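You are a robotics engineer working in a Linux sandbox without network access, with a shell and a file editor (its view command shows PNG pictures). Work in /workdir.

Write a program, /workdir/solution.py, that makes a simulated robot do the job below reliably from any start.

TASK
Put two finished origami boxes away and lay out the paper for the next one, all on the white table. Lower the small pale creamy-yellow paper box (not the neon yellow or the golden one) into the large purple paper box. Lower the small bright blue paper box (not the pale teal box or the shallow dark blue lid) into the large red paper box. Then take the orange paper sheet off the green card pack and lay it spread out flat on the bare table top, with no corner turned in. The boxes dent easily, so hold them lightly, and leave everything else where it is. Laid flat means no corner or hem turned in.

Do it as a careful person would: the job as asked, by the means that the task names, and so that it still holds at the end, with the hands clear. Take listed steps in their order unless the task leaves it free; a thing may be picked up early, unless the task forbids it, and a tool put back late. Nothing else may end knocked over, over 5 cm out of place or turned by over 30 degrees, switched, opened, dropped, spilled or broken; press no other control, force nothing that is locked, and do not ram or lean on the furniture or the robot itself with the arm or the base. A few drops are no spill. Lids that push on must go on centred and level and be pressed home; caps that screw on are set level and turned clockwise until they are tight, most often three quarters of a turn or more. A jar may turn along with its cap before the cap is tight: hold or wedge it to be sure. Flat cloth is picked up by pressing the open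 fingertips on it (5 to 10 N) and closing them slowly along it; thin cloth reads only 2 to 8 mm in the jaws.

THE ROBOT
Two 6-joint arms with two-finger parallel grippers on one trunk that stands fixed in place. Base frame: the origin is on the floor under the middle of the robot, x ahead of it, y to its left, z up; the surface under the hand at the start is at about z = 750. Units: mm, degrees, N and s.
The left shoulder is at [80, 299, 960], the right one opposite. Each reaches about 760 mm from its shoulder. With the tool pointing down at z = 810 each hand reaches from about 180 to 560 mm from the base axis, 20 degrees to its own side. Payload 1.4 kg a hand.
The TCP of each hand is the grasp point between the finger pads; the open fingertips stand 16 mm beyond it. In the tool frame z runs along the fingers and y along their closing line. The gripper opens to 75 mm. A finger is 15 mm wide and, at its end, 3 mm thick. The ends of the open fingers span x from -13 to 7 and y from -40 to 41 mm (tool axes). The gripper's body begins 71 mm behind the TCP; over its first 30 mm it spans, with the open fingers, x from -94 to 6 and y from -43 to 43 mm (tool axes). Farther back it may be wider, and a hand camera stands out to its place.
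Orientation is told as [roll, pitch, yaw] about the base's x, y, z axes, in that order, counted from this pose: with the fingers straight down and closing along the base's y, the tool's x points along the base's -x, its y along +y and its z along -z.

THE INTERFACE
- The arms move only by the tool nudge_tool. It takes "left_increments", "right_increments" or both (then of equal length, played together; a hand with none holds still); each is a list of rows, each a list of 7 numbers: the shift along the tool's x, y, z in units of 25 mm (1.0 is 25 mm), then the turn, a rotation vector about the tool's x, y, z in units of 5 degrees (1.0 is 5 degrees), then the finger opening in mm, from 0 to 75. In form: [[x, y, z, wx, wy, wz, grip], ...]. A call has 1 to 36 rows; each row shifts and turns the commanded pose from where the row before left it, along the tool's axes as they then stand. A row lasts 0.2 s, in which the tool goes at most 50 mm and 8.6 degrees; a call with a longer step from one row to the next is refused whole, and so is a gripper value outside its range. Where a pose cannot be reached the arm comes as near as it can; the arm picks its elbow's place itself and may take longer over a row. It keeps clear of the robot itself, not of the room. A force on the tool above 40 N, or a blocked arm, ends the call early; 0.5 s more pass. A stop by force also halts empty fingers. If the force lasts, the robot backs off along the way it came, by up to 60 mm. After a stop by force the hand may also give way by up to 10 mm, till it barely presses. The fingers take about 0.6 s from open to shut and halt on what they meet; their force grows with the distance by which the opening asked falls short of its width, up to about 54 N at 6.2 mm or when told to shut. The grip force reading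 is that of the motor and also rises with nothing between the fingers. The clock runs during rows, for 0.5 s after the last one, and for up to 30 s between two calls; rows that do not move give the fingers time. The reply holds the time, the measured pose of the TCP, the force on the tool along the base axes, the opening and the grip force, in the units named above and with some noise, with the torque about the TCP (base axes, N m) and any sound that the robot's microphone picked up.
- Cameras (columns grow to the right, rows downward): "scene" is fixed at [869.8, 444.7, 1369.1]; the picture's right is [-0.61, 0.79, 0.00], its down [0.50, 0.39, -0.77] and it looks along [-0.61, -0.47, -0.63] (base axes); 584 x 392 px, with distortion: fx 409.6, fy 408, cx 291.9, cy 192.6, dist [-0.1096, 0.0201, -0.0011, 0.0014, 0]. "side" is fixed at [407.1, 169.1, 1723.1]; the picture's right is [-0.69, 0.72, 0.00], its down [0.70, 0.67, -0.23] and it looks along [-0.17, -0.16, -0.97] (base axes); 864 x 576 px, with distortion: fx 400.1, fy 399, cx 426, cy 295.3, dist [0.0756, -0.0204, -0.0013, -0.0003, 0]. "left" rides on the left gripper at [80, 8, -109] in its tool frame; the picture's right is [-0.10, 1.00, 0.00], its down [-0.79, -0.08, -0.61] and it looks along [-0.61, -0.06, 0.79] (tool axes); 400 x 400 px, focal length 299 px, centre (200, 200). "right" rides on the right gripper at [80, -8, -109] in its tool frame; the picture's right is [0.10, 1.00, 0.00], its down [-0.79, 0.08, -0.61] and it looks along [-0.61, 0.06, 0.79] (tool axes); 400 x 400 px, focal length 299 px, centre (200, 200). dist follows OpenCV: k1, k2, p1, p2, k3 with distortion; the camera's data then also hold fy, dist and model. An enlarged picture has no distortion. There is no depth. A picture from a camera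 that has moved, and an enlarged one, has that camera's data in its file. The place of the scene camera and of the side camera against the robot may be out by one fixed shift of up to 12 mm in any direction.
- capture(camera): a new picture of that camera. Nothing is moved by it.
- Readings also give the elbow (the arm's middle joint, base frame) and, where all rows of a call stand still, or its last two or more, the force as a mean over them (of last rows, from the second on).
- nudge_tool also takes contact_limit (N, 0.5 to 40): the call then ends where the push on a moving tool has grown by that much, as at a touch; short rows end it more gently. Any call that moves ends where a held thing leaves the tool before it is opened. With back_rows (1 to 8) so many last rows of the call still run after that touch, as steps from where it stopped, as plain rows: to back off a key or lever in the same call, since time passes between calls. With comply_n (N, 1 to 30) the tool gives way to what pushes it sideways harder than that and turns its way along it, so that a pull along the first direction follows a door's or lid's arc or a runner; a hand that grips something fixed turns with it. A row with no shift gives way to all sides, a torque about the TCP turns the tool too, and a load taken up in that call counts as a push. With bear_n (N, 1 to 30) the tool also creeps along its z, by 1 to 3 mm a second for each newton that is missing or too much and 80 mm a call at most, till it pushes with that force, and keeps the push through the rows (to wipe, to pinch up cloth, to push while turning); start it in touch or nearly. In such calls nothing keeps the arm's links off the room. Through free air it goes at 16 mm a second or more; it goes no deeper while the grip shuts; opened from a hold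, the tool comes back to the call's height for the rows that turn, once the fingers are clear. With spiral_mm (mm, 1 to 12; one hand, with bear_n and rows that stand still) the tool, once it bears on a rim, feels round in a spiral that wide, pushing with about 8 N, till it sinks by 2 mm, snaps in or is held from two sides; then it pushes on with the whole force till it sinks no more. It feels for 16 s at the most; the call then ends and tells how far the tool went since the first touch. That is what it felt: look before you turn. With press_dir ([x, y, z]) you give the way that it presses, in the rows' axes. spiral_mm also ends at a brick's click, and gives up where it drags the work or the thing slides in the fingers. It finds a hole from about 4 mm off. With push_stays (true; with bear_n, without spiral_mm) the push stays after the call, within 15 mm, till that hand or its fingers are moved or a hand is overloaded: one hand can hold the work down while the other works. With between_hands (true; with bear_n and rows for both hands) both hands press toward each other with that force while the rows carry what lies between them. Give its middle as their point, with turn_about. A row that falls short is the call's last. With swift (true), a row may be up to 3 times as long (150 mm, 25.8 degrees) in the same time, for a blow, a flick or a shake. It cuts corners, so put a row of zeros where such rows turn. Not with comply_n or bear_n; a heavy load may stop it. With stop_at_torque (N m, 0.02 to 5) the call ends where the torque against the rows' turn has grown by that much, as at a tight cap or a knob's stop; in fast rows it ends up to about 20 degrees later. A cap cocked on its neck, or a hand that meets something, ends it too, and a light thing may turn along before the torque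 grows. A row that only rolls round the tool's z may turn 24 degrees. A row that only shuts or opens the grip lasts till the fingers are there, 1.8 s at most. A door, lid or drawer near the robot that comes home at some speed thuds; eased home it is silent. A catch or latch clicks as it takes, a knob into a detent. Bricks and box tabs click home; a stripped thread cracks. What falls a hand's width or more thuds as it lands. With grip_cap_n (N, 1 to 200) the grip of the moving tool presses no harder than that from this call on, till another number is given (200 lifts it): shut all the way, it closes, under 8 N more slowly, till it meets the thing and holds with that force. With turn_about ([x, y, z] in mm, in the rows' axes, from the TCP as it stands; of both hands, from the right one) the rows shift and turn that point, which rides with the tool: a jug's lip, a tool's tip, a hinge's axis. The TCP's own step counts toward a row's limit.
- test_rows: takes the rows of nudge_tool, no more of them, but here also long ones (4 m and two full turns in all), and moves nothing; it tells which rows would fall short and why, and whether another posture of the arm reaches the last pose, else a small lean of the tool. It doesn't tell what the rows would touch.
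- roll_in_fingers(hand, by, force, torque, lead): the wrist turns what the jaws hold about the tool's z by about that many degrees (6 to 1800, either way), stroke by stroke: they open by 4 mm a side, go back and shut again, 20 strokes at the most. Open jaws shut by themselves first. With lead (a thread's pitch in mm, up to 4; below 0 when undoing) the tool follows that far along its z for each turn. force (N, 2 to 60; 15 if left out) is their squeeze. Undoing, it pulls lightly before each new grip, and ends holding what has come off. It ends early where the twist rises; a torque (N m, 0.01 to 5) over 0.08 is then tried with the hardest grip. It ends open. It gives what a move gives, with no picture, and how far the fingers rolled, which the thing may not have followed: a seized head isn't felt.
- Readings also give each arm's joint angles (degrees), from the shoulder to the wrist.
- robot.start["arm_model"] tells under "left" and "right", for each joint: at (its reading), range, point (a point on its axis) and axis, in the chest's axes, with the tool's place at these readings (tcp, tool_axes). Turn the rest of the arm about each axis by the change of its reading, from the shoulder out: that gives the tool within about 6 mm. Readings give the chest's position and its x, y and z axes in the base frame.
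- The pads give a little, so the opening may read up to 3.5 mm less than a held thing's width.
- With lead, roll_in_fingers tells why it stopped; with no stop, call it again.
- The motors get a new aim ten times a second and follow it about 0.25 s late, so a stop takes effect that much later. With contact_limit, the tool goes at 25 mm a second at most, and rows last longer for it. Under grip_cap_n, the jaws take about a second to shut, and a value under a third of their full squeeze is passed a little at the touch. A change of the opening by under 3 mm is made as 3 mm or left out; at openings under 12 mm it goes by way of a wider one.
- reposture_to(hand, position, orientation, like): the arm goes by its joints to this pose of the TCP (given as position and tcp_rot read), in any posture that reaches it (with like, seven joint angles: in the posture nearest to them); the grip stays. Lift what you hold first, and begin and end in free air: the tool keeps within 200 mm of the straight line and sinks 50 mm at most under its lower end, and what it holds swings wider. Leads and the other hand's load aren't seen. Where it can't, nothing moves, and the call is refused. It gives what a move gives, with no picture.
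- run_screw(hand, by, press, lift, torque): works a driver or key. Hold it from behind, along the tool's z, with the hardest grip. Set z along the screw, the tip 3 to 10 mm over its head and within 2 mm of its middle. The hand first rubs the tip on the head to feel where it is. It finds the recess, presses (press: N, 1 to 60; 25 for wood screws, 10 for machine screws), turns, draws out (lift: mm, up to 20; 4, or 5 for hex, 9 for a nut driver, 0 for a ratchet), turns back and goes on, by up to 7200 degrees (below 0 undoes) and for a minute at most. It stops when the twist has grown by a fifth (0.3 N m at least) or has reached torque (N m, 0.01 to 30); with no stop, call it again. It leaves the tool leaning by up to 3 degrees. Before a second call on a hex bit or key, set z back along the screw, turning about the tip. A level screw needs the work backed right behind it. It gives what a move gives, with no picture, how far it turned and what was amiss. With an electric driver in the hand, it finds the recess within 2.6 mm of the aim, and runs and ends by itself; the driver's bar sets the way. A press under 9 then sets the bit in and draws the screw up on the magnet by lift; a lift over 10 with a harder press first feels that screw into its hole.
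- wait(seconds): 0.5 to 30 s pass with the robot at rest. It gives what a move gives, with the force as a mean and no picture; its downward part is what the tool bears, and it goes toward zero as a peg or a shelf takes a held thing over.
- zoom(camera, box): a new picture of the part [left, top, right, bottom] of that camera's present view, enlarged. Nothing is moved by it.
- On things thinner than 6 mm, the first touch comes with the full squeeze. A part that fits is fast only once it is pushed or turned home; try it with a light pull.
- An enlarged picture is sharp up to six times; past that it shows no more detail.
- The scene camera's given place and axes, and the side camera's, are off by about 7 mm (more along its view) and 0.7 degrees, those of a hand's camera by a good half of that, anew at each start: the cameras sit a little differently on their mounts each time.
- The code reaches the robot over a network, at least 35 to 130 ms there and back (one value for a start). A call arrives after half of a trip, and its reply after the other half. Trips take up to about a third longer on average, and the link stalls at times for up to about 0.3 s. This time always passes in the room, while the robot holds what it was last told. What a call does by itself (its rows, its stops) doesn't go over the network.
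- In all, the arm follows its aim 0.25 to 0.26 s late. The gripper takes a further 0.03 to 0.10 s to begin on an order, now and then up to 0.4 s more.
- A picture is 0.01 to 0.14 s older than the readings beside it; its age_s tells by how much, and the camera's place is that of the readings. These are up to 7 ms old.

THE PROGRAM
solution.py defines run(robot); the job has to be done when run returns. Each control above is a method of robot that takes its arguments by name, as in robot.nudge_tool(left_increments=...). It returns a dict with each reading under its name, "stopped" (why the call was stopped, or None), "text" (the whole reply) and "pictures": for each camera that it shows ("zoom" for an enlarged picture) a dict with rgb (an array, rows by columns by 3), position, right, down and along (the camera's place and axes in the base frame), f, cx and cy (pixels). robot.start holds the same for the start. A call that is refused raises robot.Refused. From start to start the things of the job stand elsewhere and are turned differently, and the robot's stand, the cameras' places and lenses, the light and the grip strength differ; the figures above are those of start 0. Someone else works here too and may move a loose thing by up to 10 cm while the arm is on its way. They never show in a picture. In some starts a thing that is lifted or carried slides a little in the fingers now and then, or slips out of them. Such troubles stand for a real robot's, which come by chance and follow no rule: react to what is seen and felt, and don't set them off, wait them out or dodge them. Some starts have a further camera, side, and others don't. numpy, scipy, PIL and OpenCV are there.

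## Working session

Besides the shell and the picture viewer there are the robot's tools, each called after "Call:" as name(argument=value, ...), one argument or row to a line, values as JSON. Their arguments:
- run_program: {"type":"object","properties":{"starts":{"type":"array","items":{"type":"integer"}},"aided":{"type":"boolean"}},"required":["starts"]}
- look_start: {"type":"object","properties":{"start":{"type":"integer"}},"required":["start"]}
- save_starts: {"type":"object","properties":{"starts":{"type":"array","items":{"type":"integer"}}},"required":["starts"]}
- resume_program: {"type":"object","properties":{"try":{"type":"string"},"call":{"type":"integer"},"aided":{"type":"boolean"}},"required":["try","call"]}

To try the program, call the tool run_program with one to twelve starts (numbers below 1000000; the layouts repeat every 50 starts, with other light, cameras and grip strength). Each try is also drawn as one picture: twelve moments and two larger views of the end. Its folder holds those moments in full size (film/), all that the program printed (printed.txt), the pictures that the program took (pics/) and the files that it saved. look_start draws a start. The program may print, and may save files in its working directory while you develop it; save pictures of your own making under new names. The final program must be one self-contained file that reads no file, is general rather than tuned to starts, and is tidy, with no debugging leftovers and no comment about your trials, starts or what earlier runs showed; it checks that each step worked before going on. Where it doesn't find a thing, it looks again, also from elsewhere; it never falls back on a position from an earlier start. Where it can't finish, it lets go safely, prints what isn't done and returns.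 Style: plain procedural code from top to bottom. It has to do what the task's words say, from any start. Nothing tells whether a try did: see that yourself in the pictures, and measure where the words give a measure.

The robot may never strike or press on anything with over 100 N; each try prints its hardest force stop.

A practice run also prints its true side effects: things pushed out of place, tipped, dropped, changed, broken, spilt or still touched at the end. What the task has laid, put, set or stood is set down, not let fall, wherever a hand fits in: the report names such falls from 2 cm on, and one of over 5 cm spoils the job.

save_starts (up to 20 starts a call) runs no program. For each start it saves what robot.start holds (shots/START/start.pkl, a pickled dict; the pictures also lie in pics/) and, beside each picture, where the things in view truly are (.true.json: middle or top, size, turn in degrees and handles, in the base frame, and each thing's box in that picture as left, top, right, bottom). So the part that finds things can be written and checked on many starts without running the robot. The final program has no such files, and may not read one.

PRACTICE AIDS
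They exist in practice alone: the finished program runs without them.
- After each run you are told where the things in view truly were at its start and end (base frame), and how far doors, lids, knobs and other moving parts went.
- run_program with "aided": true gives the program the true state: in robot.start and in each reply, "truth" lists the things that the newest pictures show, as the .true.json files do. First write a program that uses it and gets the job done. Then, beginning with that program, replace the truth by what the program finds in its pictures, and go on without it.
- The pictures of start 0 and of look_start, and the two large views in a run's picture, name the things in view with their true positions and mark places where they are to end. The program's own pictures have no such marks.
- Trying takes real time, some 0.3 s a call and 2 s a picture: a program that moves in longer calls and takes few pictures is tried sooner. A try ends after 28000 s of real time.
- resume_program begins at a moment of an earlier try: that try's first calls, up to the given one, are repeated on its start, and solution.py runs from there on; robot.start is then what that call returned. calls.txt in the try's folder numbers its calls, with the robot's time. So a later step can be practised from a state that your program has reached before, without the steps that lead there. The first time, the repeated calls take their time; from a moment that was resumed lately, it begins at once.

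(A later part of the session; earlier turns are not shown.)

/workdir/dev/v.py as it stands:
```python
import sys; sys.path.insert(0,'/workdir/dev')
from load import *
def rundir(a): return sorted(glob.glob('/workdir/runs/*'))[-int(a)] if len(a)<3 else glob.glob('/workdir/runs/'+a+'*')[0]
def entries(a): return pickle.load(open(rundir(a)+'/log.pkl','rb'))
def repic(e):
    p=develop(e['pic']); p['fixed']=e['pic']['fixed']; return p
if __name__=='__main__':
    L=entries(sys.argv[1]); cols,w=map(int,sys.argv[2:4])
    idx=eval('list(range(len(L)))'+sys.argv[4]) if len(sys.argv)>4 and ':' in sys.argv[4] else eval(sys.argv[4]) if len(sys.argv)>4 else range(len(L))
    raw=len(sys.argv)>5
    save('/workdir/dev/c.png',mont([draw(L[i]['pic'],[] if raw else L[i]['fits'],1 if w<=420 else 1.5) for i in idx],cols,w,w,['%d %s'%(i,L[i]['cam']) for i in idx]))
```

```bash
cd /workdir; cut -c1-220 runs/013*/dbg.txt; python3 dev/v.py 1 7 280
```

```text
[0|None] mount {'left': array([-1.7,  1.7,  0.2]), 'right': array([ 0.3, -3.5, -4.3])}
[1|1.5]     move l [ 290.  360. 1040.] err [-1.4 -0.5 -4. ] [-0.3  1.  -0.3] 
[2|4.8]     move r [ 290. -360. 1040.] err [-1.   0.3 -0.4] [0.4 0.1 0.1] 
[4|4.8] survey pale yellow [624.4 260.3 773.6] yaw 25 up [ 0.2 -0.3] m 0.96 s 0.96 TRUE [652.0, 231.0] yaw 25 tilt 0 z [775.0, 801.0]
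[4|4.8] survey purple [363.8 323.7 751.3] yaw -7 up [0.3 0. ] m 0.97 s 1.01 TRUE [369.0, 316.0] yaw -7 tilt 0 z [750.0, 786.0]
[6|9.8]     move l [591.7 273.7 882.8] err [ 3.5 -0.3  3.3] [ 0.4 -0.6 -0.5] 
[7|9.8]   follow #2 pale yellow [650.3 232.4 762.8] yaw 27 up [ 2.2 -0.5] m 0.96 s 0.97 TRUE [652.0, 231.0] yaw 25 tilt 0 z [775.0, 801.0]
[8|12.4]     move l [632.2 251.7 821.4] err [ 0.1  0.2 -2.1] [-0.1  0.3  0.2] 
[9|12.4]   follow #3 pale yellow [654.  231.5 766.4] yaw 27 up [ 3.4 -1.4] m 0.98 s 0.98 TRUE [652.0, 231.0] yaw 25 tilt 0 z [775.0, 801.0]
[11|14.4]     move l [643.3 254.4 802.5] err [-0.   0.1 -1.5] [-0.1 -0.2 -0. ] 
[12|14.4]   follow #4 pale yellow [655.  231.4 768.3] yaw 27 up [ 3.9 -1.6] m 0.98 s 0.94 TRUE [652.0, 231.0] yaw 25 tilt 0 z [775.0, 801.0]
[15|17.2]     move l [647.5 256.3 780.5] err [-0.3  0.5 -2.1] [-0.1 -0.   0.1] 
[16|17.2]   follow #5 pale yellow [656.6 233.1 769.3] yaw 27 up [ 4.1 -1.7] m 0.98 s 0.85 TRUE [652.0, 231.0] yaw 25 tilt 0 z [775.0, 801.0]
[17|18.0]     move l [649.1 258.  781.6] err [-1.4 -0.2 -0.6] [-0.2  0.2  0.1] 
[18|19.0]     fingers 1.5 1.6 0.1
[19|19.9]     fingers 13 12.6 0.0
[20|20.9]     fingers 1.5 1.4 1.3
[21|20.9] REACH left hand out of reach, approached as far as the arm can row 6 (row 6: the arm can't take that pose from this posture; short by 8.0 mm and 0.0 degrees)
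[21|22.6]     move l [647.7 258.5 826.8] err [ 2.1  0.5 -2.1] [ 0.5 -1.  -0.4] 
[22|22.6]   hold #6 tip in box [ 1.3 26.8  8.3] pitch 31 F 0.9 pale yellow [660.4 235.  814.9] yaw 27 up [ 3.5 -2. ] m 0.97 s 0.86 TRUE [659.0, 232.0] yaw 27 tilt 1 z [821.0, 848.0]
[22|22.6] PICK pale yellow {'hand': 'left', 'heading': np.float64(24.528856116953364), 'side': 1, 'lean': 28, 'cost': np.float64(0.33501962073510205)} ok
[24|26.7]     move l [343.  352.4 833.2] err [3.  2.  3.4] [-0.1 -0.1  0.2] 
[25|26.7]   hold #7 tip in box [ 1.6 26.5  9.1] pitch 31 F 0.0 pale yellow [341.3 328.3 827.3] yaw -7 up [ 0.2 -0.5] m 0.97 s 0.86 TRUE [339.0, 331.0] yaw -7 tilt 4 z [834.0, 863.0]
[25|26.7]   follow #7 purple [314.4 326.8 745.6] yaw -9 up [1.7 0.4] m 0.98 s 0.57 TRUE [322.0, 329.0] yaw -10 tilt 0 z [750.0, 786.0]
[25|26.7] LOWER held
[26|30.3]     move l [286.3 307.4 828.8] err [0.6 1.3 2.6] [ 0.6  0.2 -0.1] 
[27|30.3]   hold #8 tip in box [ 2.4 26.8  9. ] pitch 31 F 0.6 pale yellow [312.9 302.  821.9] yaw -9 up [1.1 0.5] m 0.96 s 0.87 TRUE [312.0, 299.0] yaw -10 tilt 3 z [825.0, 854.0]
[27|30.3]   follow #8 purple [316.9 331.2 747.4] yaw -11 up [ 2.9 -0.3] m 0.98 s 0.81 TRUE [322.0, 329.0] yaw -10 tilt 0 z [750.0, 786.0]
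[29|32.7]     move l [293.  338.1 811.1] err [ 0.6 -0.7 -0.4] [-0.1 -0.2 -0.1] 
[30|32.7]   hold #9 tip in box [ 2.5 26.8  8.9] pitch 31 F 0.2 pale yellow [319.  330.1 800.5] yaw -10 up [ 2.9 -0.5] m 0.97 s 0.86 TRUE [319.0, 327.0] yaw -11 tilt 2 z [804.0, 832.0]
[30|32.7]   follow #9 purple [317.3 330.7 746.5] yaw -10 up [ 3.3 -0.8] m 0.98 s 0.82 TRUE [322.0, 329.0] yaw -10 tilt 0 z [750.0, 786.0]
[33|35.2]     move l [293.4 337.4 803.4] err [-1.1  0.8 -0.9] [-0.1  0.  -0.1] 
[34|35.2]   hold #10 tip in box [ 2.9 26.7  8.9] pitch 31 F 0.4 pale yellow [317.6 331.  792.1] yaw -10 up [ 3.2 -0.7] m 0.98 s 0.87 TRUE [318.0, 330.0] yaw -10 tilt 1 z [796.0, 823.0]
[34|35.2]   follow #10 purple [318.2 329.4 746.8] yaw -10 up [ 3.3 -1.4] m 0.98 s 0.75 TRUE [322.0, 329.0] yaw -10 tilt 0 z [750.0, 786.0]
[36|37.1]     move l [294.4 336.4 780.7] err [ 0.3 -0.4  0.2] [-0.1  0.1 -0.1] 
[37|37.1]   hold #11 tip in box [ 2.8 26.7  8.8] pitch 30 F 0.7 pale yellow [319.9 328.8 770.4] yaw -10 up [ 3.3 -1.7] m 0.99 s 0.73 TRUE [321.0, 327.0] yaw -10 tilt 2 z [774.0, 802.0]
[38|38.4]     move l [294.4 336.4 758.6] err [ 0.2 -0.2  0.6] [ 0.  -0.2 -0.1] 
[38|38.4] LOWER seated
[39|39.3]     fingers 6.5 6.7 0.0
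[41|42.0]     move l [295.  336.2 808.5] err [-1.2  0.3  0.2] [-0.2 -0.1  0.2] 
[42|43.1]     fingers 26 25.7 0.1
[43|44.1]     move l [295.  336.6 841.8] err [-1.3  0.5  0.1] [-0.1  0.1  0. ] 
[44|45.0]     move l [291.7 321.5 867.4] err [ 0.  -0.5 -0.5] [ 0.1 -0.1 -0. ] 
[45|45.0]   follow #12 purple [306.9 329.4 748.9] yaw -15 up [ 3.3 -1.2] m 0.93 s 0.43 TRUE [314.0, 327.0] yaw -15 tilt 0 z [750.0, 786.0]
[45|45.0] INSIDE True TRUE [316.0, 326.0] yaw -14 tilt 0 z [751.0, 777.0] TRUE [314.0, 327.0] yaw -15 tilt 0 z [750.0, 786.0]
[46|49.1]     move l [ 290.  360. 1040.] err [-0.2 -1.6  1.8] [-0.4 -0.8 -0.1] 
[48|49.1] survey blue [610.5 240.4 744.5] yaw 25 up [-0.3 -0.2] m 0.93 s 0.98 TRUE [616.0, 233.0] yaw 26 tilt 0 z [750.0, 775.0]
[48|49.1] survey red [453.2 194.8 746.1] yaw -43 up [0.3 0. ] m 0.95 s 0.98 TRUE [458.0, 188.0] yaw -43 tilt 0 z [750.0, 786.0]
[49|53.2]     move l [580.2 255.6 855.4] err [-1.8 -1.2  4.5] [0.5 0.3 0.4] 
[50|53.2]   follow #15 blue [613.5 235.8 738.5] yaw 26 up [ 1.7 -0.5] m 0.96 s 1.00 TRUE [616.0, 233.0] yaw 26 tilt 0 z [750.0, 775.0]
[51|55.9]     move l [596.  256.1 797.8] err [ 1.4 -0.2  0.4] [ 0.  -0.2 -0.3] 
[52|55.9]   follow #16 blue [615.9 234.5 740.8] yaw 27 up [ 2.5 -0.6] m 0.96 s 0.99 TRUE [616.0, 233.0] yaw 26 tilt 0 z [750.0, 775.0]
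[53|57.1]     move l [604.6 258.  776.7] err [-1.7 -0.5  0.5] [-0.1  0.1 -0.2] 
[54|57.1]   follow #17 blue [616.6 234.6 742.3] yaw 27 up [ 2.5 -0.4] m 0.96 s 0.95 TRUE [616.0, 233.0] yaw 26 tilt 0 z [750.0, 775.0]
[55|58.5]     move l [608.2 259.8 753.8] err [ 0.7 -0.6  0.4] [-0.1  0.1  0.1] 
[56|58.5]   follow #18 blue [617.8 235.8 743.8] yaw 27 up [ 2.  -0.1] m 0.96 s 0.89 TRUE [616.0, 233.0] yaw 26 tilt 0 z [750.0, 775.0]
[57|59.6]     fingers 1.5 1.4 0.2
[58|60.5]     fingers 13 13.5 0.0
[59|61.5]     fingers 1.5 1.3 2.6
[61|65.2]     move l [609.4 258.9 826. ] err [ 1.8 -0.9  4.3] [-0.1 -0.2  0.1] 
[62|65.2]   hold #19 tip in box [ 1.1 27.5 10.3] pitch 26 F 1.9 blue [621.7 232.6 819.7] yaw 26 up [2.1 0.2] m 0.96 s 0.89 TRUE [619.0, 232.0] yaw 27 tilt 1 z [825.0, 851.0]
[62|65.2] PICK blue {'hand': 'left', 'heading': np.float64(24.888161568873358), 'side': 1, 'lean': 24, 'cost': np.float64(0.23637856242965669)} ok
[63|67.5]     move l [421.  196.5 830. ] err [ 4.8 -0.3  2. ] [ 0.9 -0.4 -0.2] 
[64|67.5]   hold #20 tip in box [ 1.3 27.8 11.4] pitch 26 F 1.8 blue [445.  175.5 821.4] yaw -45 up [-1.1  1.3] m 0.97 s 0.89 TRUE [443.0, 172.0] yaw -42 tilt 2 z [826.0, 854.0]
[64|67.5]   follow #20 red [456.3 193.2 745.2] yaw -43 up [ 1.4 -1.4] m 0.97 s 0.80 TRUE [458.0, 188.0] yaw -43 tilt 0 z [750.0, 786.0]
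[66|69.8]     move l [438.2 211.8 811. ] err [1.3 0.8 0.5] [-0.1 -0.1 -0.1] 
[67|69.8]   hold #21 tip in box [ 1.2 28.2 11.9] pitch 27 F 1.9 blue [458.9 192.6 798.9] yaw -44 up [ 1.1 -1.1] m 0.97 s 0.90 TRUE [457.0, 187.0] yaw -40 tilt 2 z [804.0, 832.0]
[67|69.8]   follow #21 red [457.1 193.4 745.6] yaw -43 up [ 1.6 -1.8] m 0.98 s 0.75 TRUE [458.0, 188.0] yaw -43 tilt 0 z [750.0, 786.0]
[68|70.6]     move l [438.7 212.  805.1] err [-0.1  0.  -0.3] [-0.1  0.3  0.5] 
[69|70.6]   hold #22 tip in box [ 0.3 28.  11.7] pitch 27 F 1.7 blue [458.2 192.9 791.9] yaw -44 up [ 2.1 -1.5] m 0.96 s 0.90 TRUE [457.0, 189.0] yaw -40 tilt 3 z [796.0, 825.0]
[69|70.6]   follow #22 red [457.1 192.4 746.4] yaw -43 up [ 1.7 -2.2] m 0.98 s 0.69 TRUE [458.0, 188.0] yaw -43 tilt 0 z [750.0, 786.0]
[71|72.6]     move l [438.2 210.1 782.8] err [ 0.6 -0.8 -0.3] [ 0.1 -0.2 -0.4] 
[72|72.6]   hold #23 tip in box [ 1.1 28.4 11.9] pitch 27 F 1.9 blue [458.7 189.9 769.2] yaw -43 up [ 1.5 -2.6] m 0.98 s 0.76 TRUE [458.0, 186.0] yaw -39 tilt 3 z [773.0, 803.0]
[73|73.8]     move l [438.5 211.  761. ] err [-0.2 -0.2  0.4] [-0.  -0.5 -0.2] 
[73|73.8] LOWER seated
[74|74.6]     fingers 6.5 6.7 0.0
[76|77.4]     move l [438.4 211.1 811.4] err [0.3 0.2 0.5] [-0.2  0.1  0.2] 
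[77|78.4]     fingers 26 25.6 0.1
[78|79.3]     move l [438.8 210.9 841.4] err [ 0.1  0.5 -1.5] [-0.   0.  -0.1] 
[79|80.3]     move l [431.8 199.2 866.3] err [ 0.7  1.3 -0.4] [0.3 0.1 0.2] 
[80|80.3]   follow #24 red [446.9 198.4 747. ] yaw -44 up [ 2.2 -1.8] m 0.94 s 0.44 TRUE [451.0, 192.0] yaw -44 tilt 0 z [750.0, 786.0]
[80|80.3] INSIDE True TRUE [450.0, 191.0] yaw -40 tilt 0 z [751.0, 777.0] TRUE [451.0, 192.0] yaw -44 tilt 0 z [750.0, 786.0]
[81|83.3]     move l [ 290.  360. 1040.] err [-0.8 -1.8  2.3] [ 0.2 -0.7 -0.2] 
```

View /workdir/dev/c.png

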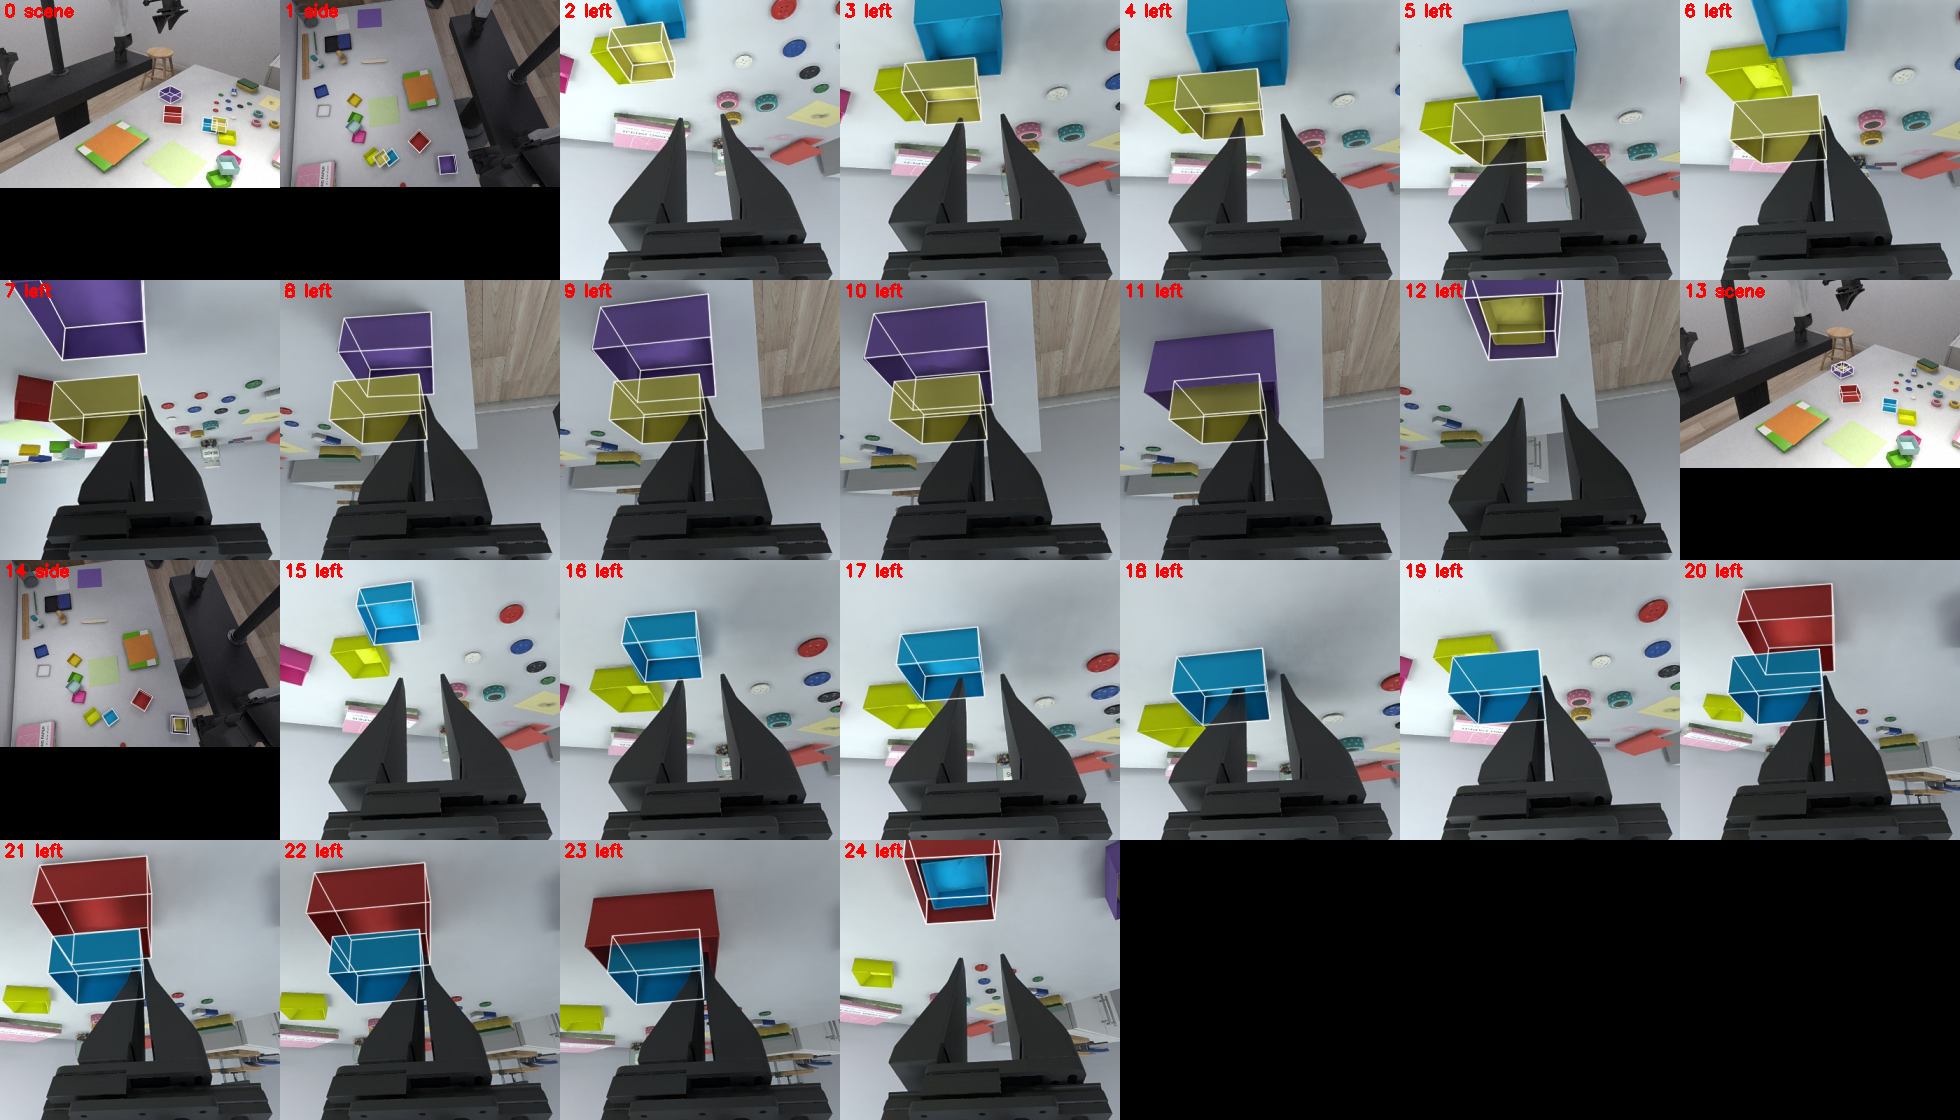

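```bash
cd /workdir; ls; ls src dev runs; wc -l src/*; cat src/a_head.py src/b_arm.py
```

```text
dev
pics
runs
shots
solution.py
src
start0
dev:
beam.py
beam2.py
c.png
c1.png
camerr.py
cat.py
col.py
dbg.py
e1.py
e2.py
e3.py
e4.py
e5.py
e6.py
e7.py
hs.py
kin.py
last.sh
lib0.py
load.py
m_scene.png
m_side.png
mk.sh
mont.py
ortho.py
rec.pkl
t1.py
t2.py
t3.py
t4.py
t5.py
t6.py
t7.py
tab.py
v.py
vis0.py
vlog.py

runs:
004_start11
005_start0
006_start0
007_start0
008_start0
009_start0
010_start0
011_start0
012_start3
013_start1

src:
a_head.py
b_arm.py
c_vis.py
d_find.py
e_plan.py
f_box.py
z_run.py
  119 src/a_head.py
  141 src/b_arm.py
  269 src/c_vis.py
   99 src/d_find.py
  105 src/e_plan.py
  183 src/f_box.py
   21 src/z_run.py
  937 total
"""Put two origami boxes into larger ones and lay a paper sheet on the bare table.

A small box is carried by a light pinch on one wall, since a grip across it would
dent it. The sheet is slid off its pack under the fingertips, since a pinch would
crease it. Things are found by colour and placed by fitting their outlines.

Lengths are in mm and angles in degrees, in the base frame. The pose of a thing is
"at" (the middle of its underside) and "axes"; that of a hand is the point between
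its fingertips and the tool's axes. A heading is a turn about the vertical, and a
lean swings the fingers forward about their closing line.
"""
import itertools

import cv2
import numpy as np
from scipy import ndimage
from scipy.spatial.transform import Rotation

HANDS = ("left", "right")
UP = np.array([0.0, 0.0, 1.0])
TABLE = 750.0

# The things: length, width, height; hue, its tolerance, least and most saturation.
SIZE = {"pale yellow": (53.5, 53.5, 26), "blue": (54.2, 54.2, 26),
        "purple": (74, 74, 36), "red": (74, 74, 36),
        "sheet": (150, 150, 0), "pack": (212, 150, 13)}
COLOUR = {"pale yellow": (56, 11, 0.30, 0.86), "blue": (197, 13, 0.45, 1.0),
          "purple": (264, 18, 0.25, 0.85), "red": (1, 12, 0.40, 1.0),
          "sheet": (27, 9, 0.45, 0.92), "pack": (97, 14, 0.20, 1.0)}
BOXES = ("pale yellow", "blue", "purple", "red")
CORNERS = np.array(list(itertools.product((-0.5, 0.5), (-0.5, 0.5), (0, 1))))

# The robot: its hand in tool axes from the fingertips, and the beam under its arms.
DOWN = np.diag([-1.0, 1.0, -1.0])
TIP = np.array([-3.0, 0.0, 16.0])
CAMERA = np.array([83.0, 0.0, -125.0])
CAMERA_RADIUS = 18
HULL = np.array([*itertools.product((-91, -40, 13), (-49, 0, 49), (-75, -115)),
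                 *itertools.product((-10, 10), (-22, 22), (0, -40))], float)
BEAM = np.array([[-80.0, -430.0, 800.0], [160.0, 430.0, 860.0]])
ARM_FOOT_RADIUS = 42

# Finger openings, and how the boxes are handled.
OPEN, STRADDLE, PINCH, LET_GO = 75, 26, 1.5, 6.5
PINCH_DEPTH = 15
CARRY_HEIGHT = TABLE + 66
TRAVEL_HEIGHT = TABLE + 110
LEANS = (0, 6, 12, 18, 24, 28, 32, 36, 40, 44)

# How the sheet is slid: finger opening, push in N, and the step of its planning grid.
SLIDE_OPENING, SLIDE_PUSH, SLIDE_CELL = 16, 2, 10

# The map of the table: the side of a cell, and the base-frame point of each.
CELL = 5
GRID = np.stack(np.broadcast_arrays(*np.ogrid[-300:800:CELL, -850:850:CELL], TABLE), -1)


# ---------------------------------------------------------------- geometry

def turn(axis, angle):
    return Rotation.from_euler(axis, angle, degrees=True).as_matrix()


def spin(vector):
    return Rotation.from_rotvec(vector, degrees=True).as_matrix()


def spin_between(first, second):
    """The rotation vector, in the first axes, that turns them into the second."""
    return Rotation.from_matrix(first.T @ second).as_rotvec(degrees=True)


def wrap(angle):
    return (angle + 180) % 360 - 180


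def bearing(vector):
    return np.degrees(np.arctan2(vector[1], vector[0]))


def heading_of(axes):
    return bearing(axes[:, 1]) - 90


def apart(first, second):
    """The level distance between two points."""
    return np.hypot(first[0] - second[0], first[1] - second[1])


def pointing(heading, lean=0):
    return turn("z", heading) @ turn("y", -lean) @ DOWN


def facing(axes, heading):
    """The axes of a square thing, relabelled by quarter turns to face the heading."""
    return axes @ turn("z", 90 * round(wrap(heading - heading_of(axes)) / 90))


def tilt_of(axes):
    return np.degrees(np.arccos(np.clip(axes[2, 2], -1, 1)))


def corners(name, at, axes):
    return at + (CORNERS * SIZE[name]) @ axes.T


def gap_to(thing, points):
    """The level distance of points from the outline of a thing; below 0 inside it."""
    local = (points - thing["at"])[..., :2] @ turn("z", heading_of(thing["axes"]))[:2, :2]
    excess = np.abs(local) - np.array(SIZE[thing["name"]][:2]) / 2
    return np.linalg.norm(np.maximum(excess, 0), axis=-1) + np.minimum(excess.max(-1), 0)


def ramp(value, soft, hard):
    """A cost that is 0 up to the soft limit, 1 at the hard one and infinite past it."""
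    share = np.maximum((value - soft) / (hard - soft), 0)
    return np.where(share > 1, np.inf, share ** 2)


# ---------------------------------------------------------------- arms

def read_arm(start, hand):
    """The link lengths and offsets of an arm, from the robot's own model of it."""
    model = start["arm_model"][hand]
    point = np.array(model["point"]) + start["chest position"]
    axis, angle = np.array(model["axis"]), model["at"]
    tool_axes = np.array(model["tool_axes"]).T
    tip = np.array(model["tcp"]) + start["chest position"] + tool_axes @ TIP
    wrist = point[5] + axis[5] * ((point[6] - point[5]) @ axis[5])
    forearm = point[4] - point[3]
    slope = np.degrees(np.arctan2(forearm @ np.cross(axis[1], UP), forearm[2]))
    return {"foot": np.array([*point[0][:2], point[1][2]]),
            "shoulder": apart(point[0], point[1]),
            "upper": np.linalg.norm(point[3] - point[1]),
            "fore": np.linalg.norm(forearm),
            "last": np.linalg.norm(wrist - point[4]),
            "kink": slope - angle[1] - angle[3],
            "wrist": tool_axes.T @ (wrist - tip)}


def room_to_body(arm, tips, axes):
    """The least gap between the hand and the robot's beam or the arm's own foot."""
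    points = tips[:, None] + np.vstack([HULL, CAMERA]) @ axes.T
    to_beam = np.linalg.norm(points - np.clip(points, *BEAM), axis=2)
    to_foot = np.linalg.norm((points - arm["foot"])[..., :2], axis=2) - ARM_FOOT_RADIUS
    gaps = np.minimum(to_beam, to_foot)
    gaps[:, -1] -= CAMERA_RADIUS
    return gaps.min(1)


def strain(arm, tips, axes, reserve=6):
    """How near the fingertip poses come to the arm's limits; infinite beyond them."""
    tips = np.atleast_2d(tips)
    wrist = tips + axes @ arm["wrist"] - arm["foot"]
    radius = np.hypot(wrist[:, 0], wrist[:, 1])
    outward = wrist * [1, 1, 0] / radius[:, None]
    across = np.cross(UP, outward)
    pitch = np.arctan2(outward @ axes[:, 2], axes[2, 2]) % (2 * np.pi)
    ahead = radius - arm["shoulder"] - arm["last"] * np.sin(pitch)
    above = wrist[:, 2] - arm["last"] * np.cos(pitch)
    span, upper, fore = np.hypot(ahead, above), arm["upper"], arm["fore"]
    bend = np.arccos(np.clip((fore ** 2 + span ** 2 - upper ** 2) / (2 * fore * span), -1, 1))
    nod = np.degrees(pitch - np.arctan2(ahead, above) - bend) + arm["kink"]
    hinge = np.outer(np.sin(pitch), UP) - np.cos(pitch)[:, None] * outward
    roll = np.degrees(np.arctan2(np.cross(hinge, axes[:, 2]) @ axes[:, 0], -hinge @ axes[:, 0]))
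    return (ramp(span, upper + fore - 45, upper + fore - 3 - reserve)
            + ramp(span, 190, 140)
            + ramp(np.abs(nod), 70, 87 - reserve / 2)
            + ramp(np.abs(roll), 85, 116 - reserve)
            + ramp(outward[:, 0], -0.3, -0.7)
            + 2 * ramp(room_to_body(arm, tips, axes), 35, 6 + reserve))


def tool(bot, hand):
    """The fingertip point and the tool's axes as they are read."""
    reading = bot["reading"]
    axes = turn("xyz", reading[hand + "_tcp_rot"]) @ DOWN
    return np.array(reading[hand + "_position"]) + axes @ TIP, axes


def way(arm, start, goal, step):
    """Poses along a straight line, turning the way round that the wrist can follow."""
    headings, rests = [], []
    for tip, axes in (start, goal):
        outward = bearing(tip + axes @ arm["wrist"] - arm["foot"])
        headings.append(outward + wrap(heading_of(axes) - outward))
        rests.append(turn("z", -headings[-1]) @ axes)
    swing, rest = headings[1] - headings[0], spin_between(*rests)
    count = max(np.linalg.norm(goal[0] - start[0]) / step,
                (abs(swing) + np.linalg.norm(rest)) / 6)
    return [(start[0] + share * (goal[0] - start[0]),
             turn("z", headings[0] + share * swing) @ rests[0] @ spin(share * rest))
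            for share in np.linspace(0, 1, int(count) + 2)]


def play(bot, hand, rows, **options):
    """Run rows on one hand; False if the robot cut them short."""
    for first in range(0, len(rows), 36):
        increments = {hand + "_increments": rows[first:first + 36]}
        bot["reading"] = bot["robot"].nudge_tool(**increments, **options)
        if bot["reading"]["stopped"]:
            print(f"The {hand} hand stopped: {bot['reading']['stopped']}")
            return False
    return True


def glide(bot, hand, tip, axes, step=25, **options):
    """Command the difference between the pose that is read and the one wanted."""
    poses = way(bot["arm"][hand], tool(bot, hand), (tip, axes), step)
    rows = []
    for (tip0, axes0), (tip1, axes1) in zip(poses, poses[1:]):
        shift = axes0.T @ (tip1 - axes1 @ TIP - tip0 + axes0 @ TIP)
        rows.append([*(shift / 25).tolist(), *(spin_between(axes0, axes1) / 5).tolist(),
                     bot["grip"][hand]])
    return play(bot, hand, rows, **options)


def move(bot, hand, tip, axes, within=6.0, step=25):
    """Glide to a pose, and again while joint friction leaves the hand short of it."""
    for _ in range(4):
        if not glide(bot, hand, tip, axes, step):
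            return False
        if np.linalg.norm(tool(bot, hand)[0] - tip) < within:
            break
    return True


def rise(bot, hand, height, step=25):
    tip, axes = tool(bot, hand)
    if tip[2] > height - 6:
        return True
    return move(bot, hand, np.array([tip[0], tip[1], height]), axes, step=step)


def travel(bot, hand, tip, axes, height=TRAVEL_HEIGHT):
    """Go up to a safe height, across, and down to the pose."""
    arm, (here, turned) = bot["arm"][hand], tool(bot, hand)
    for level in (height, height + 40, height + 80):
        first, last = (np.array([p[0], p[1], max(p[2], level)]) for p in (here, tip))
        poses = way(arm, (first, turned), (last, axes), 25)
        if min(room_to_body(arm, p[None], a)[0] for p, a in poses) > 8:
            break
    return (rise(bot, hand, level)
            and (last[2] == tip[2] or glide(bot, hand, last, axes))
            and move(bot, hand, tip, axes))


def set_fingers(bot, hand, opening, **options):
    bot["grip"][hand] = float(opening)
    play(bot, hand, [[0.0] * 6 + [float(opening)]], **options)


def park(bot, hand, outward=0):
    """Bring the hand high up in front of its shoulder, out of the cameras' way."""
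    side = 1 if hand == "left" else -1
    tip = np.array([290.0 + outward, side * 360.0, TABLE + 290])
    if np.linalg.norm(tool(bot, hand)[0] - tip) > 20:
        travel(bot, hand, tip, pointing(0, 12))
```

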